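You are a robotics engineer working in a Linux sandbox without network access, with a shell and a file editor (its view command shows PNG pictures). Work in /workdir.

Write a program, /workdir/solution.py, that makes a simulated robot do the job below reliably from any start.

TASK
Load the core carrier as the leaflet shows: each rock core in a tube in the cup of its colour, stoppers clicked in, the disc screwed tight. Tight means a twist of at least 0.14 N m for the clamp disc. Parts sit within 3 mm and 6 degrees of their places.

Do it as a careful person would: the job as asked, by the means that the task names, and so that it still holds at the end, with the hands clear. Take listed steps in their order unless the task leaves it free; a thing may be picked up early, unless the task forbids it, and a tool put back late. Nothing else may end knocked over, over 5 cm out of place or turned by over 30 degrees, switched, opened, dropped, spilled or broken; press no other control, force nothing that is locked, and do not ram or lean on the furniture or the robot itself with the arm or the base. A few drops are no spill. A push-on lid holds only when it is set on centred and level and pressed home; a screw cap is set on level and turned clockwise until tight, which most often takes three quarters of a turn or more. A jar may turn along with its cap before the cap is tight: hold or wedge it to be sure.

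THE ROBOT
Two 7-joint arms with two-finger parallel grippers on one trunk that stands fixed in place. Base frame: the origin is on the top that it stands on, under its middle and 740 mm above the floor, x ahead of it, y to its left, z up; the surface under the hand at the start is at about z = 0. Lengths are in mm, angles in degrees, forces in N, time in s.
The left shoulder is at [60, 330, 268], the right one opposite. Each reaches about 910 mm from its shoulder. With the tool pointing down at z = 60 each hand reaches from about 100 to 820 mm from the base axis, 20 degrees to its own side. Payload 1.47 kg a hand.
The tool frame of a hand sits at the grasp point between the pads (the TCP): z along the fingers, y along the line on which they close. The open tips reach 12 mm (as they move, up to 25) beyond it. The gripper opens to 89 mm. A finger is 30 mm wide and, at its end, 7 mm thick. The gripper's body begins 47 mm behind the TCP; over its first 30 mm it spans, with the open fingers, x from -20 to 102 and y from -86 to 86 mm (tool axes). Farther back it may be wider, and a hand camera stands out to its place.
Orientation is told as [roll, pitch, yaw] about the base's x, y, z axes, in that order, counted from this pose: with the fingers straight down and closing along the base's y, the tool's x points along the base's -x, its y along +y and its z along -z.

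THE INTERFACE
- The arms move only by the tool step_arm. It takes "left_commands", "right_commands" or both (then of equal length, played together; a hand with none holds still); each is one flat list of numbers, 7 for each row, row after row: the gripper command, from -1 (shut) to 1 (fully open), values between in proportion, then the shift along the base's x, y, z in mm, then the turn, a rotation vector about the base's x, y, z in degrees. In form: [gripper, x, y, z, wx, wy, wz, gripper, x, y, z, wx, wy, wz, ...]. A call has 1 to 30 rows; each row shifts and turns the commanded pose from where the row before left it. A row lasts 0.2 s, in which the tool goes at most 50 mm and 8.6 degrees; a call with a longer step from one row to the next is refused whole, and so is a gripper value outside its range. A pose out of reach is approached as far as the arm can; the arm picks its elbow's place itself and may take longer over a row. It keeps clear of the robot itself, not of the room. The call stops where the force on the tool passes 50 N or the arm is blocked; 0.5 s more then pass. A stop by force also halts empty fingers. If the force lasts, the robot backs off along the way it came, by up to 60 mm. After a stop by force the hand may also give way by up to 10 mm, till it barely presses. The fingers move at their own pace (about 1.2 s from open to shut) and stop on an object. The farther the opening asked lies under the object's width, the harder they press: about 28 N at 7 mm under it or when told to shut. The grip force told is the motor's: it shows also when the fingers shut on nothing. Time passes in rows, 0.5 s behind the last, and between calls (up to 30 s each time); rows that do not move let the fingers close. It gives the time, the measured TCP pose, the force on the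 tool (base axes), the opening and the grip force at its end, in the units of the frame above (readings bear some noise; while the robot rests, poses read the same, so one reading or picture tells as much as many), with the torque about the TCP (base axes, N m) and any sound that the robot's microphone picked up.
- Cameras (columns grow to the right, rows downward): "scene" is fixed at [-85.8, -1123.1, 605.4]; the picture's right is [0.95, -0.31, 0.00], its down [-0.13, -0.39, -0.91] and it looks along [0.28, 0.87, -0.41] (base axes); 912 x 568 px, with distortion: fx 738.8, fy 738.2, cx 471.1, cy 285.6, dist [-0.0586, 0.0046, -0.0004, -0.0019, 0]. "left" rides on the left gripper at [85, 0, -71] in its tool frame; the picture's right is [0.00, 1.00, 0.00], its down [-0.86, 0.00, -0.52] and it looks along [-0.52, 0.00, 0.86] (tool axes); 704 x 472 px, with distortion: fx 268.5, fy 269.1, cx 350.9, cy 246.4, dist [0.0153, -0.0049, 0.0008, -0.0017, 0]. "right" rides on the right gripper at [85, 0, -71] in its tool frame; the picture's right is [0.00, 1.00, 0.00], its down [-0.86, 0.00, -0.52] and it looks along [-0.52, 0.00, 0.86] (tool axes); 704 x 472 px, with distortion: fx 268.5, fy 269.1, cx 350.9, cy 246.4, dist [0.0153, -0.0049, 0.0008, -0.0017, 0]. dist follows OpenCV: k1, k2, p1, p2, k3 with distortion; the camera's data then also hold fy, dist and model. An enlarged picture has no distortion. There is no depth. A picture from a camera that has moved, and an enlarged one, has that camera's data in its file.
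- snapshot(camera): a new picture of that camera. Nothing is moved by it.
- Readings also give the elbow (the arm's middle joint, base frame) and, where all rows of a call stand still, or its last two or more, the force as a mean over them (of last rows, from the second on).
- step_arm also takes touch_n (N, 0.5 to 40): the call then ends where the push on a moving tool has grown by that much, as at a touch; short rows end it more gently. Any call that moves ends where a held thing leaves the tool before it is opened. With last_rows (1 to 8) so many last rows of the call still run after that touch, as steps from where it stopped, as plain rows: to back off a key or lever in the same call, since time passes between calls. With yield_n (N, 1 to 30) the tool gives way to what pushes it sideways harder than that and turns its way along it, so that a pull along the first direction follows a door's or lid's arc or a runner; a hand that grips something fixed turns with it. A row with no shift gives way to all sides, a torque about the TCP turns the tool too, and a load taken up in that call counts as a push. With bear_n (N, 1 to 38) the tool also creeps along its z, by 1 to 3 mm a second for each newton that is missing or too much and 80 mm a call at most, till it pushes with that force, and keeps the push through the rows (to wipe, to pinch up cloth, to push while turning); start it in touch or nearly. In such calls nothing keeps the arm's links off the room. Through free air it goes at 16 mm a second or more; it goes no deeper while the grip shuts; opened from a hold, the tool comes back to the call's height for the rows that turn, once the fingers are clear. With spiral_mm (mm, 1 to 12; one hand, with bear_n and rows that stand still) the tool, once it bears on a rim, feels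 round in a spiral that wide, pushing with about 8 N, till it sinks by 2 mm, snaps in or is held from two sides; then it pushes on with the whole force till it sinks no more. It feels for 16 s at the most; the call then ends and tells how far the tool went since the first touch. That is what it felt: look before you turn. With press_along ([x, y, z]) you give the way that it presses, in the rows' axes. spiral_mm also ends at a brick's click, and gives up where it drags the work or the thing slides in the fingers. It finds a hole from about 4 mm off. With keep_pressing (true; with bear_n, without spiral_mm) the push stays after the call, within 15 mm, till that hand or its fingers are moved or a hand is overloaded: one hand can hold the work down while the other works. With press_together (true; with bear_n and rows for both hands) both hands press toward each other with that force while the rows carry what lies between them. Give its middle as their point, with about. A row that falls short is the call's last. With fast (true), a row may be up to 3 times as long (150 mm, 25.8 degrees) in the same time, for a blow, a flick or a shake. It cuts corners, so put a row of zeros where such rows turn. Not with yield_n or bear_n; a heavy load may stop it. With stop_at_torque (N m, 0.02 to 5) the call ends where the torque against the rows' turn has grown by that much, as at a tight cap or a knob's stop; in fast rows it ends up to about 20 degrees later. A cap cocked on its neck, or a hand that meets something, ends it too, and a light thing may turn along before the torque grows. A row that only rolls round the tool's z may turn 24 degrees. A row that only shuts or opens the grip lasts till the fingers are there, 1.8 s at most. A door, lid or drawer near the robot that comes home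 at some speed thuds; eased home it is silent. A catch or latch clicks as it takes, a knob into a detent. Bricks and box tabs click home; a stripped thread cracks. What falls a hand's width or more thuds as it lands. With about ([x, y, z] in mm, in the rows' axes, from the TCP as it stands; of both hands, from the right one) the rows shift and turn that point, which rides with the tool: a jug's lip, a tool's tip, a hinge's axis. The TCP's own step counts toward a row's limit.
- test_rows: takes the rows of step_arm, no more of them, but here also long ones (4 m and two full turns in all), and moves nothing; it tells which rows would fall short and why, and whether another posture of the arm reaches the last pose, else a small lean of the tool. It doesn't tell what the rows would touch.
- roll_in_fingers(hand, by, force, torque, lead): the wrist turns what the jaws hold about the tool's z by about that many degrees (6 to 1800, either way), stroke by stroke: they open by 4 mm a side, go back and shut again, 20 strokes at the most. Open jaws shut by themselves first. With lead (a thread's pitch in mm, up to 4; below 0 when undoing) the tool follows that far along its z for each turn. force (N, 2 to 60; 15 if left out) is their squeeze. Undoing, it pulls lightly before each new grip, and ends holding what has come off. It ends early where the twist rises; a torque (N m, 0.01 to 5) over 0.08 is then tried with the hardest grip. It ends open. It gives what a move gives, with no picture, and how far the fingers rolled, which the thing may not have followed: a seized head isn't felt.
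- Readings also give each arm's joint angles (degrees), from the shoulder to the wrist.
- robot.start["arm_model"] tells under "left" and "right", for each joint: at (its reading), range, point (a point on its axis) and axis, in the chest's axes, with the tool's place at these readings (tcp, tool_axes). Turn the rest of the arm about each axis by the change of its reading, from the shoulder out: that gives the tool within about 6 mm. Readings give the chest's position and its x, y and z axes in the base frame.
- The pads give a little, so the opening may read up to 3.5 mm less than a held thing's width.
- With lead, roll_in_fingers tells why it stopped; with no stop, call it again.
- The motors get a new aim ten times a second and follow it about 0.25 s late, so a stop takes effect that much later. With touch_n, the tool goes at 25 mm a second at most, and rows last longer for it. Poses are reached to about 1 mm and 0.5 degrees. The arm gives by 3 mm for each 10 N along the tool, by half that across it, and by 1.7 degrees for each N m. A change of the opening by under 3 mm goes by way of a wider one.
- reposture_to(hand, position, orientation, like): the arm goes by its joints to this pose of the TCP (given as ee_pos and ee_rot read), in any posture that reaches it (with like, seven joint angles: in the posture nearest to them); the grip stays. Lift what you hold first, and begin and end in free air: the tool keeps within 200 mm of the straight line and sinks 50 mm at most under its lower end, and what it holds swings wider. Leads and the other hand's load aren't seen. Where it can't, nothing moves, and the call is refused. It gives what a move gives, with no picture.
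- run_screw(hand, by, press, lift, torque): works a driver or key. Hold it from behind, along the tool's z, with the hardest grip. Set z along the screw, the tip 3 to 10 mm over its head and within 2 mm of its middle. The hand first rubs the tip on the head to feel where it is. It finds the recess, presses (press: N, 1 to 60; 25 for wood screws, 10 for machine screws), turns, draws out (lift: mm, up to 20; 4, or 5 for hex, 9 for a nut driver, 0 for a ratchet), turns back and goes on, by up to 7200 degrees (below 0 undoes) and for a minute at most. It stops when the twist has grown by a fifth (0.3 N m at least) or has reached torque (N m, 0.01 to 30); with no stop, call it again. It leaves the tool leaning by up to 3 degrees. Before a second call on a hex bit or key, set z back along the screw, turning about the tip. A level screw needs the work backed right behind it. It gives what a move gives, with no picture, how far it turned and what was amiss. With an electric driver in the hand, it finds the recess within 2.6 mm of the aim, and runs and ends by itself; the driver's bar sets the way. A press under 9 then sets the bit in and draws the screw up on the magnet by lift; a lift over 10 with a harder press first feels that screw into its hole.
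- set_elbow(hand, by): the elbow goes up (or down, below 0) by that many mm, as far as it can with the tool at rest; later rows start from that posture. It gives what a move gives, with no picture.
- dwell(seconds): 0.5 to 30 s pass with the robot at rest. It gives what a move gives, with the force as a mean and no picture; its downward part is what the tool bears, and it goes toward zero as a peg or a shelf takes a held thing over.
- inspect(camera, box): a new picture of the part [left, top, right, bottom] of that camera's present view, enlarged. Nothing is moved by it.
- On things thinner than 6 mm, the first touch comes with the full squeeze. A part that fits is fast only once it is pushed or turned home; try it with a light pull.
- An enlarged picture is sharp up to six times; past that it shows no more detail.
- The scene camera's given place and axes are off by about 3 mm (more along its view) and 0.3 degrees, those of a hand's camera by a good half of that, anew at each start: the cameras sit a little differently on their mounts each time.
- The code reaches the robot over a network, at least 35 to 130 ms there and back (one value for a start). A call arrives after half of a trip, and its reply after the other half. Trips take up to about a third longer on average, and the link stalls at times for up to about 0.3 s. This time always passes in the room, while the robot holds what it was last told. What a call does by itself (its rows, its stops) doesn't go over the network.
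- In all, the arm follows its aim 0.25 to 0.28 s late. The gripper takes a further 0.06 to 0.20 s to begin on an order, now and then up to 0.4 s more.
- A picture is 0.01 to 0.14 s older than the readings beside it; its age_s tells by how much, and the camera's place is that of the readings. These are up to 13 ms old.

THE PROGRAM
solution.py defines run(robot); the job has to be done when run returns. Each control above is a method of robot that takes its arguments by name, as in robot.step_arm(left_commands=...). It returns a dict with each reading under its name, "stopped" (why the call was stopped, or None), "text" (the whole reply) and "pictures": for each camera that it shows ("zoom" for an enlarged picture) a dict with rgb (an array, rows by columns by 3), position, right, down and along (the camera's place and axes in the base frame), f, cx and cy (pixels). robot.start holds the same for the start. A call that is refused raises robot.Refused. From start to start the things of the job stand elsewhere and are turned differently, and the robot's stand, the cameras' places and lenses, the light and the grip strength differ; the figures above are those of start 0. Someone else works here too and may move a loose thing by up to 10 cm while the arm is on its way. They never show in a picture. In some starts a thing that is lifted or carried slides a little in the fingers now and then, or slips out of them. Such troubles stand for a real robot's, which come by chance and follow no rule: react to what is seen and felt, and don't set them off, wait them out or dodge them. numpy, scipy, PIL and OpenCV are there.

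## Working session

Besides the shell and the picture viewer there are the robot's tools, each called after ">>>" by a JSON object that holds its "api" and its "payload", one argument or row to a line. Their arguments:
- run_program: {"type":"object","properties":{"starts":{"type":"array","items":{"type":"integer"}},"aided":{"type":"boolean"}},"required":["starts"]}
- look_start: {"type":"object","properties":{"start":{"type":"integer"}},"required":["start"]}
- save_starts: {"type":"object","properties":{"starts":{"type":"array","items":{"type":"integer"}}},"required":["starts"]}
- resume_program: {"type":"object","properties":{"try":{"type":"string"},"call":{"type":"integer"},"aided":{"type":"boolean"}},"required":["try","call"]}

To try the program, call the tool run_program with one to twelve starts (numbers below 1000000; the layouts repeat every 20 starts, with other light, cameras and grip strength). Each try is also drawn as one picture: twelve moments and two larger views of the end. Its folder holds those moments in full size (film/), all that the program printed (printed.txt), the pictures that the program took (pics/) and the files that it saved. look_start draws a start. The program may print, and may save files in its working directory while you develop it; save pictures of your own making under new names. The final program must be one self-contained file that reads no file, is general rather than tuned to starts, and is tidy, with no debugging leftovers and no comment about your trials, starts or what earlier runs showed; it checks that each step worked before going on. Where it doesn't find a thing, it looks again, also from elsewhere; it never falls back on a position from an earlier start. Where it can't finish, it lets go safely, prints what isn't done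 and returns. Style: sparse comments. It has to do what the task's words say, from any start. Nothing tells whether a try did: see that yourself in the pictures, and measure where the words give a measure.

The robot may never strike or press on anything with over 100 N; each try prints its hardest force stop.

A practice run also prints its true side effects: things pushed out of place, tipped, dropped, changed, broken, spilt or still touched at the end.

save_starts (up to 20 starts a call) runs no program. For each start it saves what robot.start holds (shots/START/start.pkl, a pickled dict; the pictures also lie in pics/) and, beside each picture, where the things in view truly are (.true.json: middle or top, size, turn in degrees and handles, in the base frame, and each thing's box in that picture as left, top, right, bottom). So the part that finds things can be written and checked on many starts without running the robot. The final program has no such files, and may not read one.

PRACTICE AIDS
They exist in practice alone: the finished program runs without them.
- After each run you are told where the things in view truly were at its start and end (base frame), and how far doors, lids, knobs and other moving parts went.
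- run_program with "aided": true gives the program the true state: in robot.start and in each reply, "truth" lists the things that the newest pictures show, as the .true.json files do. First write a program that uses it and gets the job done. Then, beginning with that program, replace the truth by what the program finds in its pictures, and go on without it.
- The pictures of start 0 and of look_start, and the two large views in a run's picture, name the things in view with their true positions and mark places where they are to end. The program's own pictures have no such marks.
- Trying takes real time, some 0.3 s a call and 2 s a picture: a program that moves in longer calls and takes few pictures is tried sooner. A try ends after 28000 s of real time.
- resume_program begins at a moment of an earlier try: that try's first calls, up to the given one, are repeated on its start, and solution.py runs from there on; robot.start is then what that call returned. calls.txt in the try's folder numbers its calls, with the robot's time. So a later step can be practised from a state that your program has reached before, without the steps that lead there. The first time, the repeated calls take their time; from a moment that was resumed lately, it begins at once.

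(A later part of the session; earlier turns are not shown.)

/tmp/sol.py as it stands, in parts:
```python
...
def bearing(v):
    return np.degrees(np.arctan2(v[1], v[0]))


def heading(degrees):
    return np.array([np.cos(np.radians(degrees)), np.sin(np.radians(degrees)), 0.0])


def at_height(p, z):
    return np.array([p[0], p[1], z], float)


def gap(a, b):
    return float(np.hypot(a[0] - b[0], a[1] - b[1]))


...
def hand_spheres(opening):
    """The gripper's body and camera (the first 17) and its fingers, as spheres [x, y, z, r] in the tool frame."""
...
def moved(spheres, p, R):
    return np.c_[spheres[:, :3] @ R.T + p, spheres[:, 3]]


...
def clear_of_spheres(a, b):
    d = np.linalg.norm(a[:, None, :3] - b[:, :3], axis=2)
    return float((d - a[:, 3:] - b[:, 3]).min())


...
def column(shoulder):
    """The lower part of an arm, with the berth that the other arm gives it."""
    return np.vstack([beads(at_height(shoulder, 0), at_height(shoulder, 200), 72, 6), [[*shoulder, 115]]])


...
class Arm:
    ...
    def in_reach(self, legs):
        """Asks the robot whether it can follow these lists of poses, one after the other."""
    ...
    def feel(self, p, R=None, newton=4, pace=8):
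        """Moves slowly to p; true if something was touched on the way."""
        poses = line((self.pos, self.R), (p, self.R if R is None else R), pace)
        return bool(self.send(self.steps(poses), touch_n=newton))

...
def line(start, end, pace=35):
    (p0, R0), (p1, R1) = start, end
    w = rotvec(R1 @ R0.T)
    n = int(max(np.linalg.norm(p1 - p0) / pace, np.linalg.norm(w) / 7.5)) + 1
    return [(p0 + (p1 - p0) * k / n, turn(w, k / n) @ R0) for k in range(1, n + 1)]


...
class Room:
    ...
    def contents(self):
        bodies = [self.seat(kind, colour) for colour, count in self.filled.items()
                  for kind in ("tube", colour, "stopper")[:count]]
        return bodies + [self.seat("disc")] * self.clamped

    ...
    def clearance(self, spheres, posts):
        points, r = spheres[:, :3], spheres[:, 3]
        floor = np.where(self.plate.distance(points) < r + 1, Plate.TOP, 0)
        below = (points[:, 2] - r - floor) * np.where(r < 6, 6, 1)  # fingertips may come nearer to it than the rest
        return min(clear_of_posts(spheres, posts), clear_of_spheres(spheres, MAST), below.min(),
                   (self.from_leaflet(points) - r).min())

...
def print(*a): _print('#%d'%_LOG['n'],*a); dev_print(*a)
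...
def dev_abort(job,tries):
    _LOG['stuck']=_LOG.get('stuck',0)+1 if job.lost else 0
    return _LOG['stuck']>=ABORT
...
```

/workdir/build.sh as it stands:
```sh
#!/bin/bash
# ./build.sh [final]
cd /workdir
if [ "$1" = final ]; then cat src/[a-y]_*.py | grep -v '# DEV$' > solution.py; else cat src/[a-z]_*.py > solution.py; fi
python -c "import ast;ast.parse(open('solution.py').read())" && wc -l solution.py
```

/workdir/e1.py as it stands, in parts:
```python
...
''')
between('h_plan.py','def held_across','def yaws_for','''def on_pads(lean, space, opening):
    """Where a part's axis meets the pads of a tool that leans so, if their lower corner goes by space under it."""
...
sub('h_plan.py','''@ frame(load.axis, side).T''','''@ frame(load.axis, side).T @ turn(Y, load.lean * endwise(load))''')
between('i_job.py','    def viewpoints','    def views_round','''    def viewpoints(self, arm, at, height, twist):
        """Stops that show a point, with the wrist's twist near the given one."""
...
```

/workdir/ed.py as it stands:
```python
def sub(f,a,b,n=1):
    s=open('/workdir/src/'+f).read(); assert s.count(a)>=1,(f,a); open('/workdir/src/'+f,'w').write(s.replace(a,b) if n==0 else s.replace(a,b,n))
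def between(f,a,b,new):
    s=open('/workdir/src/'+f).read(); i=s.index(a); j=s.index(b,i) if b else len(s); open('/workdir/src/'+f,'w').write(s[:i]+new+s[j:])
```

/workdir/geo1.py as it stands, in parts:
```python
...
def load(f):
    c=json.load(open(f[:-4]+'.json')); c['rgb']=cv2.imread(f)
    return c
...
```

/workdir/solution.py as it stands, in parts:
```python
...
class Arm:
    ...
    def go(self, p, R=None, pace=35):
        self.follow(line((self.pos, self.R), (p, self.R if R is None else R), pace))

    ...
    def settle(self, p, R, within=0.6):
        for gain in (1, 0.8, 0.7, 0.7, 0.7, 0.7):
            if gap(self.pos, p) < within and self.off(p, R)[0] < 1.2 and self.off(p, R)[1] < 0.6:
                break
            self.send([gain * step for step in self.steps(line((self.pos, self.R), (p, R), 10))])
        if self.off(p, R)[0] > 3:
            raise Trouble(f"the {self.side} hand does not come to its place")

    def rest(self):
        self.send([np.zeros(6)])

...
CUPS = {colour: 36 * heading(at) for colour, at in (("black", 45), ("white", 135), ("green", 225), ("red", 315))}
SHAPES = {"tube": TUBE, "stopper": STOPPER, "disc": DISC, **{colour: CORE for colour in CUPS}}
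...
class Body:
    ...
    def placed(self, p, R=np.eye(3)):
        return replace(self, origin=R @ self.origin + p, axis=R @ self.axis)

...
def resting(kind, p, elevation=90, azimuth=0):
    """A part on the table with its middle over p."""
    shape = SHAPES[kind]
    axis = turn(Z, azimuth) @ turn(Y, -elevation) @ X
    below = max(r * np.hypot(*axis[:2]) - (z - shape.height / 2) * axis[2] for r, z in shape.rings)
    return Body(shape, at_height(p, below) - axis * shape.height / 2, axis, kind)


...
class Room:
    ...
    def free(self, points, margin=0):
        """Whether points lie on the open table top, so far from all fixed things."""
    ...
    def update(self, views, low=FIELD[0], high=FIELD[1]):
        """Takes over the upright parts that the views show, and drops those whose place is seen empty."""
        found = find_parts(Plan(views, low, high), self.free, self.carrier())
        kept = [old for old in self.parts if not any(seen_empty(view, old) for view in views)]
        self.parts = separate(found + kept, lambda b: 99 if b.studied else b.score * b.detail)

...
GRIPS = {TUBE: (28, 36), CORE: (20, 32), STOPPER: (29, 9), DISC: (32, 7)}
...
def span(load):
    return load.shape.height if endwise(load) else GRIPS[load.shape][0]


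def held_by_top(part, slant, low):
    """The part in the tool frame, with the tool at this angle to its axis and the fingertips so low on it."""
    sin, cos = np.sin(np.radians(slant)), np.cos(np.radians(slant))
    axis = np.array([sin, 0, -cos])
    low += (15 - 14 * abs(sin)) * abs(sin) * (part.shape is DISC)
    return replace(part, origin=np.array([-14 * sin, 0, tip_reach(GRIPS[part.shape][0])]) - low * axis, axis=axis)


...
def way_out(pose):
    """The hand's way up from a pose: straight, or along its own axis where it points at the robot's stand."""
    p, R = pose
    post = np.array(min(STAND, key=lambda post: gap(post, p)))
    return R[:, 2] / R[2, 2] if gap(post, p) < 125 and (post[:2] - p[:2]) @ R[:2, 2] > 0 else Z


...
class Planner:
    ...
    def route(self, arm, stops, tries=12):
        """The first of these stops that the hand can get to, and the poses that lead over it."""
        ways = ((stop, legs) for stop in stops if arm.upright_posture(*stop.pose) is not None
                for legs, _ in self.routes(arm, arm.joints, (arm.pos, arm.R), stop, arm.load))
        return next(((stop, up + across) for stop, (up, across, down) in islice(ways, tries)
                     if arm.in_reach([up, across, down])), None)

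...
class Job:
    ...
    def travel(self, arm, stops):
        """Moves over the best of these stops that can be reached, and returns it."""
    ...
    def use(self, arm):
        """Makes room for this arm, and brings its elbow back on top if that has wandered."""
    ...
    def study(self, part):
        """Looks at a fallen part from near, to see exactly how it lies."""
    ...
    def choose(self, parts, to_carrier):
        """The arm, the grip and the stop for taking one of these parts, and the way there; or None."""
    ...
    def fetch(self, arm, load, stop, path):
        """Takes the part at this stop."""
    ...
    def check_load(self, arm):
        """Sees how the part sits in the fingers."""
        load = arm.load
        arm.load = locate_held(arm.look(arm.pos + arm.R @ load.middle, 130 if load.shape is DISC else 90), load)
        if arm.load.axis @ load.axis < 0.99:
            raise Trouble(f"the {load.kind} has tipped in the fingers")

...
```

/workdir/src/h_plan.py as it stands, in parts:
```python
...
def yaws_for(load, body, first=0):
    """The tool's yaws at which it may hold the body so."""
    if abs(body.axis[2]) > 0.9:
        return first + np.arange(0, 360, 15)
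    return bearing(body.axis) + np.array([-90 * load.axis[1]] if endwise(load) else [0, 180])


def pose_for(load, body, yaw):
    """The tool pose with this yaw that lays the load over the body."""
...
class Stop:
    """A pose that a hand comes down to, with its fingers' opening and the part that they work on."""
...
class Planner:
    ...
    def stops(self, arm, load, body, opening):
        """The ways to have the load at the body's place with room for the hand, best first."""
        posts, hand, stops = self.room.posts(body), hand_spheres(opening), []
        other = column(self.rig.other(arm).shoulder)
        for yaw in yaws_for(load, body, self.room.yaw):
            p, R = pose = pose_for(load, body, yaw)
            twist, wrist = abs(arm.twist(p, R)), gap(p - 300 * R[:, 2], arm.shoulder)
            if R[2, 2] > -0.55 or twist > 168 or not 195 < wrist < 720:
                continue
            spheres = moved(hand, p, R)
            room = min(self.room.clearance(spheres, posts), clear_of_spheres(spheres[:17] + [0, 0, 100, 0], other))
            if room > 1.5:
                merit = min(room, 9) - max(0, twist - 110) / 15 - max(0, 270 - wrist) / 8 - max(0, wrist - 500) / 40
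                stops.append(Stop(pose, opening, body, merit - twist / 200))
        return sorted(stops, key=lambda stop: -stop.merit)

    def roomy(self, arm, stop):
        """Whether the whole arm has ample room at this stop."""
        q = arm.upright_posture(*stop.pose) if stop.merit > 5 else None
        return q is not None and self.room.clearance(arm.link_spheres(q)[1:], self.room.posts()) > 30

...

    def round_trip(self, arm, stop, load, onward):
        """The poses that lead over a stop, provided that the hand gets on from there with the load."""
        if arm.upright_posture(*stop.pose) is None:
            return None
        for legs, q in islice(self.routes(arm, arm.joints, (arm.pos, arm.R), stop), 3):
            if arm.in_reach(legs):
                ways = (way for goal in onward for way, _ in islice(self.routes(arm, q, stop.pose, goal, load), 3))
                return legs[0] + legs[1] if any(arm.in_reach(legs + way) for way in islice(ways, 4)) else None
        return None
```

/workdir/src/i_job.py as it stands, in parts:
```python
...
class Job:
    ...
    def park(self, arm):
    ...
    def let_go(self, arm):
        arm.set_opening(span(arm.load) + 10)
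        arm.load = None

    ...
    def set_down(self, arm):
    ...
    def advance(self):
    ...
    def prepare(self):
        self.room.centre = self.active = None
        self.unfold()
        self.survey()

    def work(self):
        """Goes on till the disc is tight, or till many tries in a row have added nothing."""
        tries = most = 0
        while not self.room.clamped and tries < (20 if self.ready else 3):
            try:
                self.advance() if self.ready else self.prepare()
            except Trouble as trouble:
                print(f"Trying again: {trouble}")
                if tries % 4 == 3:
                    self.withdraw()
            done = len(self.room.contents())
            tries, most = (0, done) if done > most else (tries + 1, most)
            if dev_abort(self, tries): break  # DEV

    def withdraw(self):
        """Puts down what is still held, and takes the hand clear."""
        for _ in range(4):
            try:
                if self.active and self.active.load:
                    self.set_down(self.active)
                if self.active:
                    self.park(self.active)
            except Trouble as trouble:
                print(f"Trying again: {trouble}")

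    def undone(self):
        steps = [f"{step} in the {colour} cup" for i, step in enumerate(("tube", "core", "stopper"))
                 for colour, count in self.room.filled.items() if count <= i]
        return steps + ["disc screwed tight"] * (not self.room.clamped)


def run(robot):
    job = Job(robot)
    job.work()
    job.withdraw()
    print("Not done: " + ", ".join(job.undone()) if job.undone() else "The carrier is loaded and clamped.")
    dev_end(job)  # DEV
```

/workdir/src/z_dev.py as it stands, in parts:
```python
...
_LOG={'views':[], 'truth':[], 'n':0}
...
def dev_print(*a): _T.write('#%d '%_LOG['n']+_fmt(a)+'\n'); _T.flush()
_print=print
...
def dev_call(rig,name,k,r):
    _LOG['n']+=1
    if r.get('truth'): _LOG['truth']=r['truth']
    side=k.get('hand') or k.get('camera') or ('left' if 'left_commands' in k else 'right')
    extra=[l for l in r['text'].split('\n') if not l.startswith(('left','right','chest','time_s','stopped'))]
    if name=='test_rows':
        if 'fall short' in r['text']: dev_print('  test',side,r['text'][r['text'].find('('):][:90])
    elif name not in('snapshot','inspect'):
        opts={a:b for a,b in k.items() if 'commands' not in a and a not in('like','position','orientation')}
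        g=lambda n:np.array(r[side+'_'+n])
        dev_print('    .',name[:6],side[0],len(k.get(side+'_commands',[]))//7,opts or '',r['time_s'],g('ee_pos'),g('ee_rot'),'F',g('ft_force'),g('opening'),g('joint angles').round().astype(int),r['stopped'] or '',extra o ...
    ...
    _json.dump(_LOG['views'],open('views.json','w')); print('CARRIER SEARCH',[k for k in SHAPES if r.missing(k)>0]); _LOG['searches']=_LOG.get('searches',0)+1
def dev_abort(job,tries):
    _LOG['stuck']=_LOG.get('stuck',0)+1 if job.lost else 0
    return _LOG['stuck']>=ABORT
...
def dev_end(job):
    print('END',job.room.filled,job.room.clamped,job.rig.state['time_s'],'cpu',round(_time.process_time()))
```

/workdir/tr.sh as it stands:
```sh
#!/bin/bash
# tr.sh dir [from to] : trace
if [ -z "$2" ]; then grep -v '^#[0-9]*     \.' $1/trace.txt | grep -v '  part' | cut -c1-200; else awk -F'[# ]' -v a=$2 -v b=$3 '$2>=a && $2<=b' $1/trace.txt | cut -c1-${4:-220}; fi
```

```bash
cd /workdir && ./tr.sh runs/023_start94 375 425 230
```

```text
#375 option left stopper [ 190.  -200.6    0. ] 17.70 [ 0.  0. -1.] -195.07 True True
#376     . step_a l 9  429.00 [ 191.9 -199.7   95.9] [  0.    0.1 164.5] F [ 0.7 -0.1 -1.1] 38.6 [ 57  25  21 109 -12  48  68]  
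#377     . step_a l 1  430.00 [ 191.7 -199.1   95.8] [  0.1   0.3 164.5] F [ 0.6  0.  -0.9] 43.5 [ 57  25  21 109 -12  48  68]  
#378     . step_a l 1  430.70 [ 191.7 -199.1   95.8] [  0.1   0.3 164.5] F [0.1 0.  0. ] 43.5 [ 57  25  21 109 -12  48  68]  
#379     . step_a l 1  431.50 [ 191.7 -199.1   95.8] [  0.1   0.3 164.5] F [ 0.3 -1.1 -0.5] 43.5 [ 57  25  21 109 -12  48  68]  
#381     . step_a l 1  432.60 [ 191.7 -199.1   95.8] [  0.1   0.3 164.5] F [ 0.4 -0.4 -0.1] 43.5 [ 57  25  21 109 -12  48  68]  
#382 recognise stopper [ 190.  -200.6    9.5] [('stopper', 0, 0.65), ('stopper', 58, 0.47), ('stopper', 58, 0.41), ('stopper', 90, 0.34)]
#382 hover stopper [ 189.91 -200.5     0.  ] 0.65 stopper err [0.05 0.5  0.5 ]
#383     . step_a l 1  434.00 [ 191.7 -199.1   95.8] [  0.1   0.3 164.5] F [ 0.4 -0.7  0.3] 43.5 [ 57  25  21 109 -12  48  68]  
#384     . step_a l 1  434.80 [ 191.7 -199.1   95.8] [  0.1   0.3 164.5] F [-0.4 -0.1 -0.3] 43.5 [ 57  25  21 109 -12  48  68]  
#385     . step_a l 1  435.60 [ 191.7 -199.1   95.8] [  0.1   0.3 164.5] F [-0.6  0.2  0. ] 43.5 [ 57  25  21 109 -12  48  68]  
#386     . step_a l 1  436.30 [ 191.7 -199.1   95.8] [  0.1   0.3 164.5] F [-0.1 -0.3 -0.5] 43.5 [ 57  25  21 109 -12  48  68]  
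#387     . step_a l 1  437.10 [ 191.7 -199.1   95.8] [  0.1   0.3 164.5] F [0.2 0.1 0.1] 43.5 [ 57  25  21 109 -12  48  68]  
#388     . step_a l 1  437.80 [ 191.7 -199.1   95.8] [  0.1   0.3 164.5] F [0.  0.2 1. ] 43.5 [ 57  25  21 109 -12  48  68]  
#389     . step_a l 8 {'touch_n': 5} 440.90 [ 190.6 -201.4   35. ] [  0.2  -0.1 164.9] F [ 0.  -0.4  0.4] 43.5 [ 59  32  19 110 -15  41  71]  
#390     . step_a l 1  441.60 [ 189.3 -200.8   33.9] [ -0.3  -0.3 164.9] F [ 0.6 -0.4 -0.2] 43.5 [ 59  32  19 110 -14  41  71]  
#391     . step_a l 1  442.40 [ 189.4 -200.8   34.1] [ -0.3  -0.3 164.9] F [-0.2 -0.3  0.4] 43.5 [ 59  32  19 110 -14  41  71]  
#392 down stopper [ 190.35 -200.65    0.  ] 0.78 stopper err [0.51 0.54 0.49]
#393     . step_a l 1  443.40 [ 190.4 -200.6   34.1] [  0.2  -0.1 164.9] F [-0.4 -0.4  0.7] 43.5 [ 59  32  19 110 -15  40  71]  
#394     . step_a l 1  444.70 [ 189.9 -200.6   33.9] [  0.    0.3 164.9] F [-0.4  0.7  0.2] 28.7 [ 59  32  18 110 -15  40  71]  
#395     . step_a l 1  445.50 [ 189.9 -200.6   33.9] [  0.    0.3 164.9] F [-0.8 -0.5  0.3] 28.7 [ 59  32  18 110 -15  40  71]  
#397   test left (row 2: the arm would meet the other arm; short by 10.0 mm and 0.0 degrees; another postur
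#398   test left (row 2: the arm would meet the other arm; short by 10.0 mm and 0.0 degrees; another postur
#399   test left (row 2: the arm would meet the other arm; short by 10.0 mm and 0.0 degrees; another postur
#400   test left (row 2: the arm would meet the other arm; short by 19.0 mm and 0.0 degrees; another postur
#401   test left (row 1: the arm would meet the other arm; short by 19.0 mm and 0.0 degrees; another postur
#402   test left (row 2: the arm would meet the other arm; short by 13.0 mm and 0.0 degrees; another postur
#403   test left (row 2: the arm would meet the other arm; short by 10.0 mm and 0.0 degrees; another postur
#404   test left (row 2: the arm would meet the other arm; short by 10.0 mm and 0.0 degrees; another postur
#405   test left (row 2: the arm would meet the other arm; short by 10.0 mm and 0.0 degrees; another postur
#406   test left (row 2: the arm would meet the other arm; short by 19.0 mm and 0.0 degrees; another postur
#407   test left (row 2: the arm would meet the other arm; short by 19.0 mm and 0.0 degrees; another postur
#408   test left (row 2: the arm would meet the other arm; short by 13.0 mm and 0.0 degrees; another postur
#409   test left (row 3: the arm would meet the other arm; short by 26.0 mm and 0.0 degrees; another postur
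#410   test left (row 2: the arm would meet the other arm; short by 13.0 mm and 0.0 degrees; another postur
#411   test left (row 2: the arm would meet the other arm; short by 10.0 mm and 0.0 degrees; another postur
#412   test left (row 2: the arm would meet the other arm; short by 10.0 mm and 0.0 degrees; another postur
#413   test left (row 2: the arm would meet the other arm; short by 10.0 mm and 0.0 degrees; another postur
#414   test left (row 2: the arm would meet the other arm; short by 19.0 mm and 0.0 degrees; another postur
#415   test left (row 2: the arm would meet the other arm; short by 19.0 mm and 0.0 degrees; another postur
#416   test left (row 3: the arm would meet the other arm; short by 26.0 mm and 0.0 degrees; another postur
#417   test left (row 2: the arm would meet the other arm; short by 13.0 mm and 0.0 degrees; another postur
#418   test left (row 2: the arm would meet the other arm; short by 10.0 mm and 0.0 degrees; another postur
#419   test left (row 2: the arm would meet the other arm; short by 10.0 mm and 0.0 degrees; another postur
#420   test left (row 2: the arm would meet the other arm; short by 10.0 mm and 0.0 degrees; another postur
#420 Trying again: the left hand finds no way
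#421   test left (row 2: the arm would meet the other arm; short by 10.0 mm and 0.0 degrees; another postur
#422   test left (row 2: the arm would meet the other arm; short by 10.0 mm and 0.0 degrees; another postur
#423   test left (row 2: the arm would meet the other arm; short by 10.0 mm and 0.0 degrees; another postur
#424   test left (row 2: the arm would meet the other arm; short by 19.0 mm and 0.0 degrees; another postur
#425   test left (row 1: the arm would meet the other arm; short by 19.0 mm and 0.0 degrees; another postur
```

View /workdir/runs/023_start94/film.png

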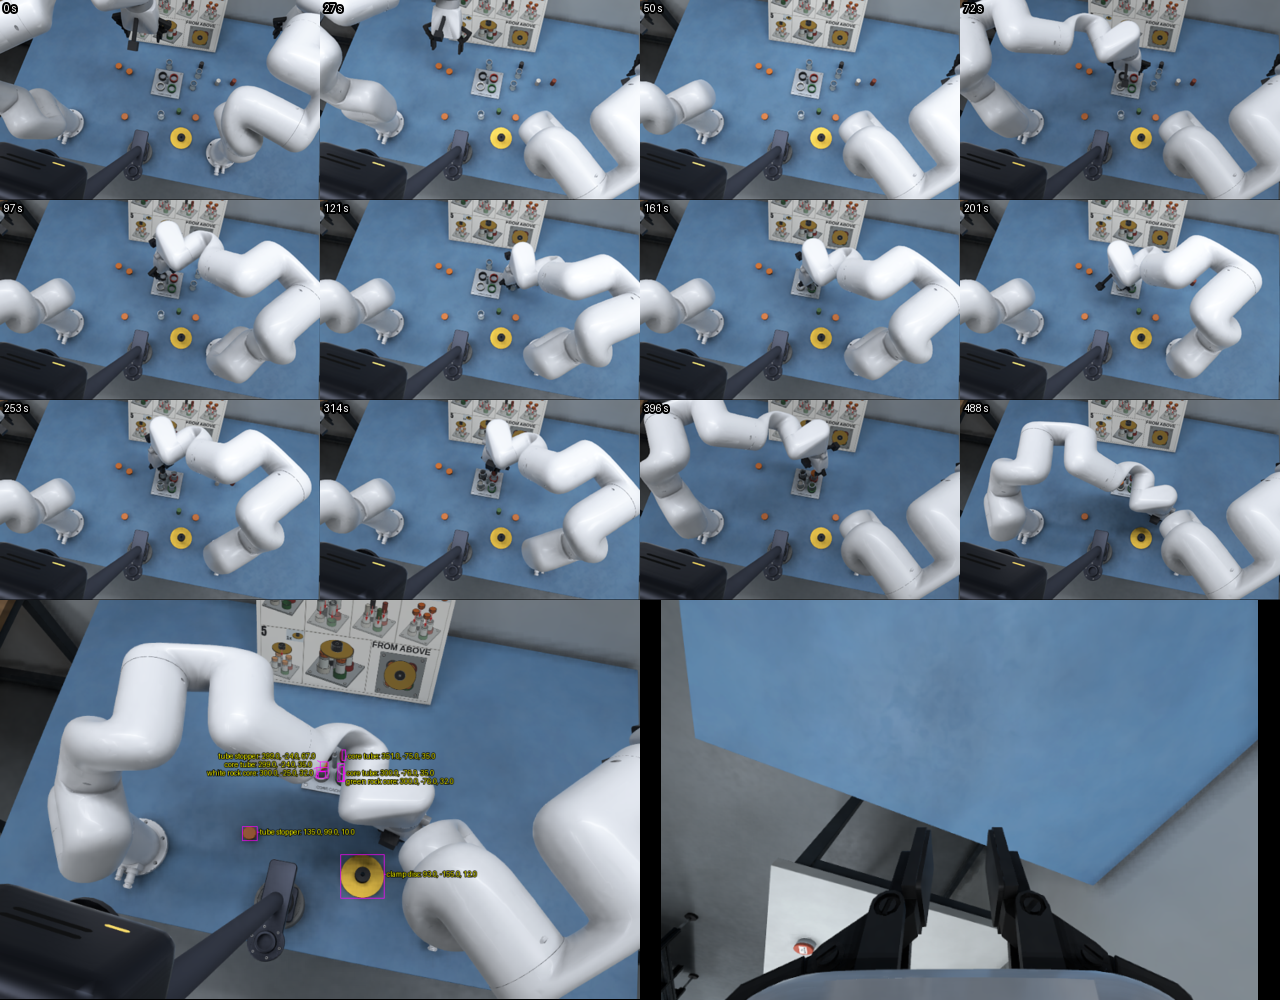

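```bash
cd /workdir && python - <<'EOF'
from ed import *
between('h_plan.py','''        posts, hand, stops = self.room.posts(body), hand_spheres(opening), []''','''    def roomy(''','''        posts, hand, stops = self.room.posts(body), hand_spheres(opening), []
        other = self.rig.other(arm).shoulder
        for yaw in yaws_for(load, body, self.room.yaw):
            p, R = pose = pose_for(load, body, yaw)
            wrist = p - 300 * R[:, 2]
            twist, stretch = abs(arm.twist(p, R)), gap(wrist, arm.shoulder)
            if R[2, 2] > -0.55 or twist > 168 or not 195 < stretch < 720:
                continue
            spheres = moved(hand, p, R)
            room = min(self.room.clearance(spheres, posts),
                       clear_of_spheres(spheres[:17] + [0, 0, 100, 0], column(other)))
            if room > 1.5:
                strain = np.array([(twist - 110) / 15, twist / 200, (270 - stretch) / 8, (stretch - 500) / 40,
                                   (250 - gap(wrist, other)) / 6])
                stops.append(Stop(pose, opening, body, min(room, 9) - strain.clip(0).sum()))
        return sorted(stops, key=lambda stop: -stop.merit)

''')
sub('h_plan.py','''    def round_trip(''','''    def escape(self, arm):
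        """A place a little higher and aside that the hand can get to when it is hemmed in; or None."""
        p, R, hand = arm.pos, arm.R, hand_spheres(arm.opening)
        spheres = hand if arm.load is None else np.vstack([hand, arm.load.spheres()])
        posts, away = self.room.posts(), bearing(p - self.rig.other(arm).shoulder)
        least = min(2, self.room.clearance(moved(spheres, p, R), posts) - 0.5)
        for aside, angle in product((12, 30, 60), (0, 45, -45, 90, -90, 135, -135, 180)):
            poses = line((p, R), (p + 40 * Z + aside * heading(away + angle), R), 10)
            if all(self.room.clearance(moved(spheres, *pose), posts) > least for pose in poses) and arm.in_reach([poses]):
                return poses[-1][0]
        return None

    def round_trip(''')
between('i_job.py','''    def work(self):''','''    def undone(''','''    def work(self):
        """Goes on till the disc is tight, or till many tries in a row have added nothing."""
        tries = most = 0
        while not self.room.clamped and tries < (20 if self.ready else 3):
            try:
                if self.ready:
                    self.advance()
                else:
                    self.prepare()
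            except Trouble as trouble:
                print(f"Trying again: {trouble}")
                if tries % 4 == 3:
                    self.withdraw()
            done = len(self.room.contents())
            tries, most = (0, done) if done > most else (tries + 1, most)
            if dev_abort(self, tries): break  # DEV

    def withdraw(self):
        """Puts down what is still held, if need be right under the hand, and takes the hand clear."""
        arm = self.active
        for attempt in range(6):
            if self.active is None:
                return
            try:
                aside = self.planner.escape(arm) if attempt else None
                if aside is not None:
                    arm.feel(aside)
                if arm.load and attempt > 3:
                    arm.feel(at_height(arm.pos, 26), newton=3)
                    self.let_go(arm)
                if arm.load:
                    self.set_down(arm)
                self.park(arm)
            except Trouble as trouble:
                print(f"Trying again: {trouble}")

''')
EOF
./build.sh; python mock.py | head -3; cat runs/023_start94/calls.txt | sed -n 393,398p | cut -c1-150; cat runs/023_start94/pics/000_left.json | head -c 600; ls shots/14
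```

```text
1945 solution.py
tube 90 0 (300, 150) 2.1 ('left', array([-0.,  0., 61.]), array([ 0.,  0., -1.]), 'lean', 0, 43, 52, np.True_)
tube 0 30 (300, 150) 0.4 ('left', array([20.16,  0.  , 43.54]), array([-0.71,  0.  , -0.71]), 'lean', 45, 43, 0, np.True_)
tube -90 0 (300, 150) 1.9 ('right', array([27.85,  0.  , -6.5 ]), array([-0.82,  0.  ,  0.57]), 'lean', 55, 43, 0, np.True_)
393 443.4 s step_arm
394 444.7 s step_arm
395 445.5 s step_arm
396 445.5 s inspect
397 445.7 s test_rows
398 445.8 s test_rows
{"position": [234.4, 25.5, 454.6], "right": [-0.001, 1.0, -0.0001], "down": [0.8552, 0.0009, 0.5182], "along": [0.5182, 0.0004, -0.8552], "f": 268.5, "cx": 350.9, "cy": 246.4, "fy": 269.1, "dist": [0.0153, -0.0049, 0.0008, -0.0017, 0], "model": "radial", "age_s": 0.022}pics
start.pkl
```

>>> {"api": "save_starts", "payload": {
  "starts": [94]
}}

```text
shots/94: start.pkl, pics/000_scene.true.json, pics/000_right.true.json, pics/000_left.true.json
```

```bash
cd /workdir && grep -E 'calibrated|room ' runs/023_start94/trace.txt | cut -c1-200; python - <<'EOF'
import json
J=json.load(open('/workdir/runs/023_start94/views.json'))
for s in ('left','right'):
    e=[e for e in J if e['side']==s][-1]; print(e['n'],e['mount'],e['table'],e['load'])
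EOF
```

```text
#73 calibrated [325.57 -50.02   0.54  -1.84  -0.35  -0.34  -0.37  -2.41] -0.07 [ 0.24 -0.09  0.05  0.28  0.04 -0.03  0.15 -0.   -0.02 -0.32  0.05  0.03 -0.13  0.12  0.07 -0.17 -0.08 -0.07]
#73 room [325.57 -50.02   0.  ] -0.07 (array([520. , -32.5,   0. ]), np.float64(1.0))
396 [0.5368247333784648, -1.8430723432775913, -0.3477171695853052] [-0.34758424758911133, 0.2574195861816406, 4.708150863647461] ['stopper', [0.27348736600404777, -0.0, 33.90189668876832], [0.005235963831414558, -0.0, -0.9999862922464269]]
272 [-0.34175898239977565, -0.37375653470917103, -2.410903703930404] [-0.31551027297973633, 0.2384657859802246, 4.787256240844727] None
```

```bash
cd /workdir && python - <<'EOF'
from ed import *
sub('z_dev.py','''def dev_abort(job,tries):
''','''def _plain(b): return b and dict(b.__dict__,shape=None)
def _body(d): return d and Body(**dict(d,shape=SHAPES[d['kind']]))
def dev_save(job):
    import pickle
    r=job.room; S=_LOG.setdefault('states',{'start':dict(job.rig.robot.start)})
    S[_LOG['n']]=dict(room=dict(r.__dict__,arms=None,filled=dict(r.filled),parts=[_plain(b) for b in r.parts]),arms=[dict(grip=a.grip,mount=a.mount,table_tint=a.table_tint,load=_plain(a.load)) for a in job.rig.arms],
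        active=job.active and job.active.side,lost=job.lost,attempts=job.attempts,ready=job.ready)
    pickle.dump(S,open('states.pkl','wb')); dev_print('STATE saved')
def resumed(robot,d,n):
    import pickle
    S=pickle.load(open(f'/workdir/runs/{d}/states.pkl','rb')); s=S[n]; now=robot.start
    class P:
        start=S['start']
        def __getattr__(self,k): return getattr(robot,k)
    job=Job(P()); _LOG['n']=n
    if 'left_ee_pos' in now: job.rig.state=now
    job.room.__dict__.update(s['room'],arms=job.rig.arms,parts=[_body(b) for b in s['room']['parts']])
    for a,v in zip(job.rig.arms,s['arms']): a.__dict__.update(v,load=_body(v['load']))
    job.active={a.side:a for a in job.rig.arms}.get(s['active']); job.lost,job.attempts,job.ready=s['lost'],s['attempts'],s['ready']
    job.rig.arms[0].rest()
    return job
def finish(job):
    job.work(); job.withdraw(); print(job.undone()); dev_end(job)
def dev_abort(job,tries):
    dev_save(job)
''')
import pickle,numpy as np
from scipy.spatial import ConvexHull
A=np.array
def part(k,p): return dict(shape=None,kind=k,origin=A(p,float),axis=A([0,0,1.]),score=.7,detail=1)
S={'start':pickle.load(open('shots/94/start.pkl','rb')),396:dict(room=dict(centre=A([325.57,-50.02,0]),yaw=-0.07,leaflet=(A([520,-32.5,0]),1.),table=ConvexHull([[-80,-600],[640,-600],[640,600],[-80,600]]).equations,filled={'black':2,'white':3,'green':2,'red':3},clamped=False,parts=[part('stopper',[135,99,0]),part('disc',[93,-155,0])]),
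 arms=[dict(grip=-1.,mount=A([.537,-1.843,-.348]),table_tint=A([-.3476,.2574,4.708],np.float32),load=dict(part('stopper',[.27,0,33.9]),axis=A([0,0,-1.]))),dict(grip=0.,mount=A([-.34,-.37,-2.41]),table_tint=A([-.3155,.238,4.787],np.float32),load=None)],active='left',lost=0,attempts=0,ready=True)}
pickle.dump(S,open('runs/023_start94/states.pkl','wb'))
EOF
./build.sh; echo "def run(robot): finish(resumed(robot,'023_start94',396))" >> solution.py
```

```text
1969 solution.py
```

>>> {"api": "resume_program", "payload": {
  "try": "023_start94",
  "call": 396,
  "aided": true
}}

```text
start 94: the program ran to its end; ended at 712 s after 263 calls; force stops 0; side effects: none; picture: runs/025_start94/film.png
truly, at the start (base frame, mm): core tube middle [326.0, -166.0, 29.0], turned 6.0 degrees; red rock core middle [381.0, -340.0, 22.0], turned 117.0 degrees; core tube middle [167.0, -54.0, 29.0], turned -30.0 degrees; black rock core middle [436.0, -187.0, 22.0], turned -43.0 degrees; core tube middle [388.0, -181.0, 29.0], turned -72.0 degrees; white rock core middle [367.0, -272.0, 22.0], turned 38.0 degrees; core tube middle [407.0, -43.0, 29.0], turned -26.0 degrees; green rock core middle [200.0, -125.0, 22.0], turned -93.0 degrees; tube stopper middle [362.0, 186.0, 10.0], turned 38.0 degrees; tube stopper middle [135.0, 99.0, 10.0], turned -85.0 degrees; tube stopper middle [345.0, 131.0, 10.0], turned -17.0 degrees; tube stopper middle [190.0, -200.0, 10.0], turned 46.0 degrees; clamp disc middle [93.0, -155.0, 12.0], turned 2.0 degrees; core carrier leaflet middle [614.0, -31.0, 133.0], turned -88.0 degrees
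truly, at the end (base frame, mm): core tube middle [351.0, -24.0, 35.0], turned 21.0 degrees; red rock core middle [351.0, -76.0, 32.0], turned 110.0 degrees; core tube middle [300.0, -75.0, 35.0], turned -60.0 degrees; black rock core middle [352.0, -25.0, 32.0], turned -11.0 degrees; core tube middle [351.0, -75.0, 35.0], turned 32.0 degrees; white rock core middle [300.0, -25.0, 32.0], turned 130.0 degrees; core tube middle [299.0, -24.0, 35.0], turned 63.0 degrees; green rock core middle [300.0, -76.0, 32.0], turned -116.0 degrees; tube stopper middle [299.0, -24.0, 67.0], turned 23.0 degrees; tube stopper middle [351.0, -24.0, 67.0], turned -115.0 degrees; tube stopper middle [351.0, -75.0, 67.0], turned -17.0 degrees; tube stopper middle [300.0, -75.0, 67.0], turned 1.0 degrees; clamp disc middle [325.0, -50.0, 88.0], turned -29.0 degrees
#421 Trying again: the left hand finds no way
#445 Trying again: the left hand finds no way
#469 Trying again: the left hand finds no way
#481 Trying again: the left hand finds no way
#493 Trying again: the left hand finds no way
#505 Trying again: the left hand finds no way
#659 []
#659 END {'black': 3, 'white': 3, 'green': 3, 'red': 3} True 712.2 cpu 17
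```

```bash
cd /workdir && ./tr.sh runs/025_start94 469 530 200 | grep -v "test left (row" | head -30; ./tr.sh runs/025_start94 469 530 120 | grep -c "test left"
```

```text
#469 Trying again: the left hand finds no way
#469 STATE saved
#481 Trying again: the left hand finds no way
#481 STATE saved
#493 Trying again: the left hand finds no way
#505 Trying again: the left hand finds no way
#507     . step_a l 6 {'touch_n': 4} 457.00 [ 198.3 -191.8   73.3] [  0.    0.3 164.9] F [ 0.3 -0.4 -0.6] 28.6 [ 57  26  20 111 -12  45  69]  
#509     . step_a l 10  459.60 [ 260.2 -199.6  113.2] [  0.1   0.1 104.9] F [ 0.1 -0.5  0.4] 28.6 [ 44  28  29 102 -16  53   5]  
#510     . step_a l 1  460.60 [ 259.9 -199.3  100. ] [  0.   -0.3 105. ] F [-0.3 -0.6  0.1] 28.6 [ 45  30  28 103 -17  52   6]  
#511     . step_a l 1  461.30 [ 259.8 -199.3   99.9] [  0.   -0.3 105. ] F [-1.  -0.3 -0.4] 28.6 [ 45  30  28 103 -17  52   6]  
#512 held stopper 0.73 seen [ 0.12  0.   -0.32] [-0.02  0.    0.  ] 0.77
#513     . step_a l 1  463.00 [ 259.8 -199.3   99.9] [  0.   -0.3 105. ] F [ 0.1  0.1 -0.6] 28.6 [ 45  30  28 103 -17  52   6]  
#515     . step_a l 8 {'touch_n': 3} 466.20 [ 260.3 -200.8   39.1] [  0.1   0.1 104.9] F [0.4 0.  0.1] 28.6 [ 46  36  26 104 -21  45   8]  
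#516     . step_a l 7 {'touch_n': 2} 468.40 [ 259.7 -199.9   33.8] [  0.1   0.1 105. ] F [-1.   0.5  0.8] 28.6 [ 47  36  25 104 -21  44   8] stopped in row 7 (left hand): the force on the tool changed
#517     . step_a l 1  469.60 [ 259.7 -199.9   33.7] [  0.1   0.1 105. ] F [ 0.4 -0.2 -0.4] 38.5 [ 47  36  25 104 -21  44   8]  
#519     . step_a l 30  476.20 [293.1 536.2 293.3] [-0.1  0.2 66.4] F [ 1.  -0.3 -0.2] 38.5 [  14  -47  -40  134  -27   86 -126]  
#520     . step_a l 1  477.00 [293.6 562.9 300.5] [-0.1  0.1 65.1] F [0.6 0.  0.2] 38.5 [  15  -45  -43  130  -28   86 -131]  
#521     . repost l 0 {'hand': 'left'} 478.90 [293.3 563.4 300.3] [ 0.1  0.2 65.3] F [ 0.1 -0.4  0.2] 38.5 [ -45  -29    0  132    0   77 -160]  
#521 STATE saved
#523 option right stopper [135.  99.   0.] 16.30 [ 0.  0. -1.] -105.07 True True
#524     . step_a r 27  487.40 [136.3  98.8 137.5] [   0.1    0.4 -105.1] F [ 1.  -0.2 -0.4] 43.8 [-14 -32  89 130  39  57 -24]  
#525     . step_a r 1  488.20 [136.1  99.  137.5] [   0.1    0.4 -105.1] F [ 0.1  0.3 -0.1] 43.8 [-14 -32  89 130  39  57 -24]  
#526     . step_a r 2  489.30 [134.1  98.9  99.8] [  -0.1   -0.3 -105.1] F [0.4 0.2 1.4] 43.8 [-21 -32  98 132  42  52 -26]  
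#527     . step_a r 1  490.80 [132.9  99.3 100. ] [  -0.1   -0.3 -105.1] F [0.  0.4 0.2] 43.8 [-21 -32  98 131  42  52 -25]  
#529     . step_a r 1  492.00 [133.6  99.   99.8] [  -0.1   -0.3 -105.1] F [ 0.4  0.7 -0.7] 43.8 [-21 -32  98 132  42  52 -25]  
#530 recognise stopper [135.4  99.3   9.5] [('stopper', 0, 0.63), ('stopper', 58, 0.45), ('stopper', 58, 0.42), ('stopper', 90, 0.32)]
#530 hover stopper [135.55  98.93   0.  ] 0.63 stopper err [0.08 0.55 0.5 ]
37
```

```bash
cd /workdir && cat > ex_end.py <<'EOF'
def lay(job,kind,target,az):
    global grips
    r=job.room; P=job.planner; G=grips
    part=next(b for b in r.parts if b.kind==kind)
    goal=resting(kind,target,0,az)
    job.park(job.active) if job.active else None
    r.parts.append(goal); arm,eload,_,_=job.choose([goal],False); r.parts.remove(goal)
    print('END GRIP',kind,arm.side,eload.lean,eload.origin,eload.axis)
    grips=lambda p:[(held_by_top(p,a,GRIPS[p.shape][1]),0) for a in (42,-42)]
    c=job.choose([part],False); grips=G; job.fetch(*c); a=c[0]; load=a.load
    spots=[np.array([x,y,0.]) for x in range(200,460,20) for y in range(-450,450,20)]
    spots=[p for p in spots if r.free(p,60) and all(280<gap(p,q.shoulder)<560 for q in (a,arm))]
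    spots.sort(key=lambda p:-min(gap(p,b.middle) for b in r.parts))
    def st():
        for p in spots[:30]:
            for z in range(0,360,20):
                b=resting(kind,p,0,z)
                if P.stops(arm,eload,b,span(eload)+9): yield from P.stops(a,load,b.placed(4*Z),30)
    s=job.travel(a,st()); a.feel(*s.pose); job.let_go(a)
    b=replace(s.body.placed(-4*Z),score=.4); r.parts.append(b); job.study(b)
    b=next(b for b in r.parts if b.kind==kind)
    job.use(arm)
    for s in P.stops(arm,eload,b,span(eload)+9):
        path=P.round_trip(arm,s,eload,[]) or (P.route(arm,[s]) or [0,0])[1]
        if path: break
    job.fetch(arm,eload,s,path)
    s=job.travel(arm,P.stops(arm,arm.load,goal,span(eload)+9)); arm.go(s.pose[0]+15*way_out(s.pose),s.pose[1]); job.check_load(arm)
    arm.feel(*s.pose); arm.settle(*s.pose); job.let_go(arm); job.park(arm); print('LAID',kind); dev_save(job)
def run(robot):
    job=Job(robot); job.prepare()
    for kind,p,az in (('red',np.array([60,-330,0.])+74.5*heading(23),113),('green',64*heading(0),90),('black',np.array([60,330,0.])+74.5*heading(-70),20)):
        try: lay(job,kind,p,az)
        except Exception as e:
            import traceback; print(traceback.format_exc()[-400:]); job.withdraw()
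    finish(job)
EOF
./build.sh; cat ex_end.py >> solution.py
```

```text
1969 solution.py
```

>>> {"api": "run_program", "payload": {
  "starts": [60],
  "aided": true
}}

```text
start 60: the program ran to its end; ended at 901 s after 701 calls; force stops 0; side effects: none; picture: runs/026_start60/film.png
truly, at the start (base frame, mm): core tube middle [242.0, 213.0, 29.0], turned 106.0 degrees; red rock core middle [404.0, -4.0, 22.0], turned 14.0 degrees; core tube middle [468.0, 37.0, 29.0], turned 140.0 degrees; black rock core middle [265.0, -213.0, 22.0], turned 125.0 degrees; core tube middle [452.0, 267.0, 29.0], turned -48.0 degrees; white rock core middle [270.0, -256.0, 22.0], turned 45.0 degrees; core tube middle [222.0, 67.0, 29.0], turned -47.0 degrees; green rock core middle [275.0, -130.0, 22.0], turned 121.0 degrees; tube stopper middle [211.0, 161.0, 10.0], turned 31.0 degrees; tube stopper middle [393.0, 56.0, 10.0], turned -133.0 degrees; tube stopper middle [223.0, -78.0, 10.0], turned -105.0 degrees; tube stopper middle [423.0, -154.0, 10.0], turned -44.0 degrees; clamp disc middle [362.0, -305.0, 12.0], turned 81.0 degrees; core carrier leaflet middle [614.0, -50.0, 133.0], turned -90.0 degrees
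truly, at the end (base frame, mm): core tube middle [350.0, -25.0, 35.0], turned 1.0 degrees; red rock core middle [350.0, -75.0, 32.0], turned -4.0 degrees; core tube middle [299.0, -76.0, 35.0], turned 50.0 degrees; black rock core middle [351.0, -25.0, 32.0], turned 93.0 degrees; core tube middle [351.0, -75.0, 35.0], turned -94.0 degrees; white rock core middle [300.0, -24.0, 32.0], turned 75.0 degrees; core tube middle [300.0, -24.0, 35.0], turned -46.0 degrees; green rock core middle [299.0, -75.0, 32.0], turned 20.0 degrees; tube stopper middle [350.0, -25.0, 67.0], turned 169.0 degrees; tube stopper middle [300.0, -24.0, 67.0], turned -132.0 degrees; tube stopper middle [351.0, -75.0, 67.0], turned -89.0 degrees; tube stopper middle [299.0, -75.0, 67.0], turned -32.0 degrees; clamp disc middle [325.0, -50.0, 88.0], turned 117.0 degrees
#76 Traceback (most recent call last):
  File "solution.py", line 2001, in run
    try: lay(job,kind,p,az)
         ~~~^^^^^^^^^^^^^^^
  File "solution.py", line 1976, in lay
    r.parts.append(goal); arm,eload,_,_=job.choose([goal],False); r.parts.remove(goal)
                          ^^^^^^^^^^^^^
TypeError: cannot unpack non-iterable NoneType object

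#78 END GRIP green left -40 [ 3.6  22.   23.42] [-0. -1. -0.]
#93 Traceback (most recent call last):
  File "solution.py", line 2001, in run
    try: lay(job,kind,p,az)
         ~~~^^^^^^^^^^^^^^^
  File "solution.py", line 1988, in lay
    s=job.travel(a,st()); a.feel(*s.pose); job.let_go(a)
  File "solution.py", line 1370, in travel
    raise Trouble(f"the {arm.side} hand finds no way")
<run_path>.Trouble: the left hand finds no way

#118 Traceback (most recent call last):
  File "solution.py", line 2001, in run
    try: lay(job,kind,p,az)
         ~~~^^^^^^^^^^^^^^^
  File "solution.py", line 1976, in lay
    r.parts.append(goal); arm,eload,_,_=job.choose([goal],False); r.parts.remove(goal)
                          ^^^^^^^^^^^^^
TypeError: cannot unpack non-iterable NoneType object

#517 Trying again: the stopper slipped out of the fingers
#617 Trying again: the disc slipped out of the fingers
#701 []
#701 END {'black': 3, 'white': 3, 'green': 3, 'red': 3} True 900.5 cpu 81
```

```bash
cd /workdir && ./tr.sh runs/026_start60 73 120 170 | grep -v '  part' | cut -c1-170 | head -60
```

```text
#73 carrier right [326.33 -50.49  -0.88] -0.26 0.90
#73 carrier right [325.19 -48.33  -0.91] -0.19 0.85
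#73 carrier right [323.92 -50.73  -1.12] -0.16 0.89
#73 calibrated [324.91 -49.91  -0.36   1.93   0.34  -1.03   1.04  -0.95] 0.00 [ 0.29  0.04 -0.12  0.13  0.16 -0.06  0.11 -0.03  0.16 -0.13 -0.11 -0.04 -0.29 -0.09  0.06 -
#73 room [324.91 -49.91   0.  ] 0.00 (array([517.5, -52.5,   0. ]), np.float64(0.0))
#75     . step_a r 21  108.50 [ 292.9 -563.   299. ] [  0.   -0.1 -65.1] F [-0.2  0.2  0.4] 88.9 [  25  -52  -47  130  -35   91 -124]  
#76     . repost r 0 {'hand': 'right'} 110.70 [ 293.5 -563.6  299.3] [ -0.1  -0.1 -65.2] F [-1.   0.1 -0.5] 88.9 [ -46  -29    0  132    0   77 -160]  
#76 Traceback (most recent call last):
#78 option left green [ 64.   -22.     9.75] -74.10 [-0. -1. -0.] -180.00 False True
#78 END GRIP green left -40 [ 3.6  22.   23.42] [-0. -1. -0.]
#80 option left green [ 274. -130.    0.] -1.00 [ 0.67  0.   -0.74] -240.00 False True
#81     . step_a l 26  117.90 [ 269.4 -122.5  228.1] [ -0.3  42.  119.7] F [ 0.   0.3 -0.5] 88.7 [ -5 -36  74 142  80  22 -51]  
#82     . step_a l 1  119.50 [ 269.1 -122.9  228.4] [  0.   42.2 119.7] F [-0.1 -1.2 -0.3] 34.4 [ -4 -35  74 142  80  21 -52]  
#83     . step_a l 4  121.10 [ 269.3 -120.6  101.4] [  0.   42.3 120.2] F [ 0.4 -0.7  0.3] 34.4 [-29 -42 103 139 124  22 -85]  
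#84     . step_a l 1  121.90 [ 269.2 -120.6  101.6] [  0.   42.2 120.2] F [-1.   0.6 -0.5] 34.4 [-29 -42 103 139 124  22 -85]  
#86     . step_a l 1  123.00 [ 269.2 -120.6  101.6] [  0.   42.2 120.2] F [-0.2  0.5  0.4] 34.4 [-29 -42 103 139 124  22 -85]  
#87 recognise green [ 274.2 -130.1   22. ] [('green', 0, 0.58), ('green', 90, 0.17)]
#87 hover green [ 274.27 -129.57    0.  ] 0.58 green err [-0.55  0.41 -0.5 ]
#88     . step_a l 6 {'touch_n': 5} 126.00 [ 269.8 -120.6   57.3] [ -0.1  41.7 120. ] F [-0.2  0.1  0.5] 34.4 [-39 -43 114 136 136  22 -97]  
#89     . step_a l 1  126.80 [ 269.7 -120.7   57.1] [ -0.1  41.7 120. ] F [0.2 0.2 0. ] 34.4 [-39 -43 114 136 136  22 -97]  
#90 down green [ 274.33 -129.52    0.  ] 0.70 green err [-0.56  0.34 -0.5 ]
#91     . step_a l 1  128.40 [ 269.7 -120.7   57.1] [ -0.1  41.7 120. ] F [-0.1 -0.2  0.1] 19.3 [-39 -43 114 136 136  22 -97]  
#92     . step_a l 1  129.20 [ 269.7 -120.7   57.1] [ -0.1  41.7 120. ] F [-0.2  1.   0.6] 19.3 [-39 -43 114 136 136  22 -97]  
#93 Traceback (most recent call last):
#95     . step_a l 13  134.30 [312.3 132.7 132.4] [ 0.  41.7 75. ] F [-0.2  0.4 -0.5] 19.3 [ -15  -20   28  158   61   63 -134]  
#96     . step_a l 1  135.10 [311.2 135.6 122.5] [ 0.  41.7 75. ] F [-0.2  0.4 -0.2] 19.3 [ -15  -19   28  158   61   62 -136]  
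#97     . step_a l 1  135.90 [311.6 135.3 122.4] [ 0.  41.7 75. ] F [-0.3  0.5 -0.1] 19.3 [ -15  -19   28  158   61   62 -136]  
#98 held green 0.47 seen [-0.95  0.   -3.49] [0.1  0.   0.11] 0.54
#99     . step_a l 1  137.50 [311.6 135.3 122.3] [ 0.  41.7 75. ] F [0.  0.2 1. ] 19.3 [ -15  -19   28  158   61   62 -136]  
#101     . step_a l 8 {'touch_n': 3} 140.80 [313.2 135.8  61.3] [ 0.  41.7 75. ] F [-0.2 -0.4 -0.3] 19.3 [ -14   -4   30  158   66   49 -145]  
#102     . step_a l 6 {'touch_n': 2} 142.80 [312.6 134.6  57.2] [ 0.  41.7 75. ] F [-0.3  0.1  1.3] 19.3 [ -14   -3   30  158   67   48 -146] stopped in row 6 (left hand)
#103     . step_a l 1  144.00 [312.6 134.6  57.2] [ 0.  41.7 75. ] F [ 0.  -0.4 -1.1] 30.0 [ -14   -3   30  158   67   48 -146]  
#105     . step_a l 19  148.50 [293.2 563.5 298.6] [ 0.2  0.3 64.8] F [-0.8  0.3  0.5] 30.0 [ -42  -29   -2  132   -1   77 -159]  
#106     . repost l 0 {'hand': 'left'} 149.40 [292.8 563.7 300.4] [-0.2 -0.1 64.9] F [-0.3 -0.3 -0.2] 30.0 [ -44  -29   -1  132    0   77 -160]  
#107   test left (row 24: the arm would meet the robot's body; short by 5.0 mm and 0.0 degrees; no clear po
#108   test left (row 20: the arm would meet the robot's body; short by 33.0 mm and 0.0 degrees; no clear p
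#109   test left (row 21: the arm would meet the robot's body; short by 39.0 mm and 0.0 degrees; no clear p
#109 option left black [ 64.81 252.47   9.75] -66.10 [-0. -1. -0.] -250.00 False False
#110   test left (row 25: the arm would meet the robot's body; short by 14.0 mm and 0.0 degrees; no clear p
#111   test left (row 20: the arm would meet the robot's body; short by 26.0 mm and 0.0 degrees; no clear p
#112   test left (row 21: the arm would meet the robot's body; short by 33.0 mm and 0.0 degrees; no clear p
#112 option left black [ 64.81 252.47   9.75] -69.20 [-0. -1. -0.] -250.00 False False
#113   test left (row 22: the arm would meet the robot's body; short by 8.0 mm and 0.0 degrees; no clear po
#114   test left (row 19: the arm would meet the robot's body; short by 20.0 mm and 0.0 degrees; no clear p
#115   test left (row 28: the arm would meet the robot's body; short by 6.0 mm and 0.0 degrees; no clear po
#115 option left black [ 64.81 252.47   9.75] -69.60 [-0. -1. -0.] -250.00 False False
#116   test left (row 24: the arm would meet the robot's body; short by 9.0 mm and 0.0 degrees; no clear po
#117   test left (row 19: the arm would meet the robot's body; short by 12.0 mm and 0.0 degrees; no clear p
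#118   test left (row 29: the arm would meet the robot's body; short by 10.0 mm and 0.0 degrees; no clear p
#118 option left black [ 64.81 252.47   9.75] -72.70 [-0. -1. -0.] -250.00 False False
#118 Traceback (most recent call last):
#120     . step_a l 2  152.50 [293.9 562.7 298.9] [ 0.2  0.2 64.9] F [0.6 0.1 0.6] 30.0 [ -44  -29   -1  132    0   77 -160]  
```

```bash
cd /workdir && cat > ex_cov.py <<'EOF'
def run(robot):
    job=Job(robot); job.prepare(); r=job.room; job.park(job.active); r.filled=dict.fromkeys(CUPS,1)
    cases=[(f'R{a}',np.array([60,-330,0.])+73.5*heading(a),a+90) for a in (-90,-45,0,23,45,70,90,120)]
    cases+=[(f'L{a}',np.array([60,330,0.])+73.5*heading(a),a+90) for a in (45,0,-30,-70,-100)]
    cases+=[(f'mast{a}',62.5*heading(a),a+90) for a in (0,-20,-40,-60,-75,-110,30,60)]
    for name,p,az in cases:
        b=replace(resting('red',p,0,az),studied=True); r.parts=[b]; job.active=None
        job.use=lambda arm:None
        dev_print('CASE',name); n1=_LOG['n']; c=job.choose([b],True)
        _print(name,_LOG['n']-n1,c and (c[0].side,c[1].axis.round(1),c[1].lean))
EOF
./build.sh; cat ex_cov.py >> solution.py; sed -i "s/r\['text'\]\[r\['text'\].find('('):\]\[:90\])/len(k[side+'_commands'])\/\/7,r['text'][r['text'].find('('):][:90])/" solution.py src/z_dev.py
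```

```text
1969 solution.py
```

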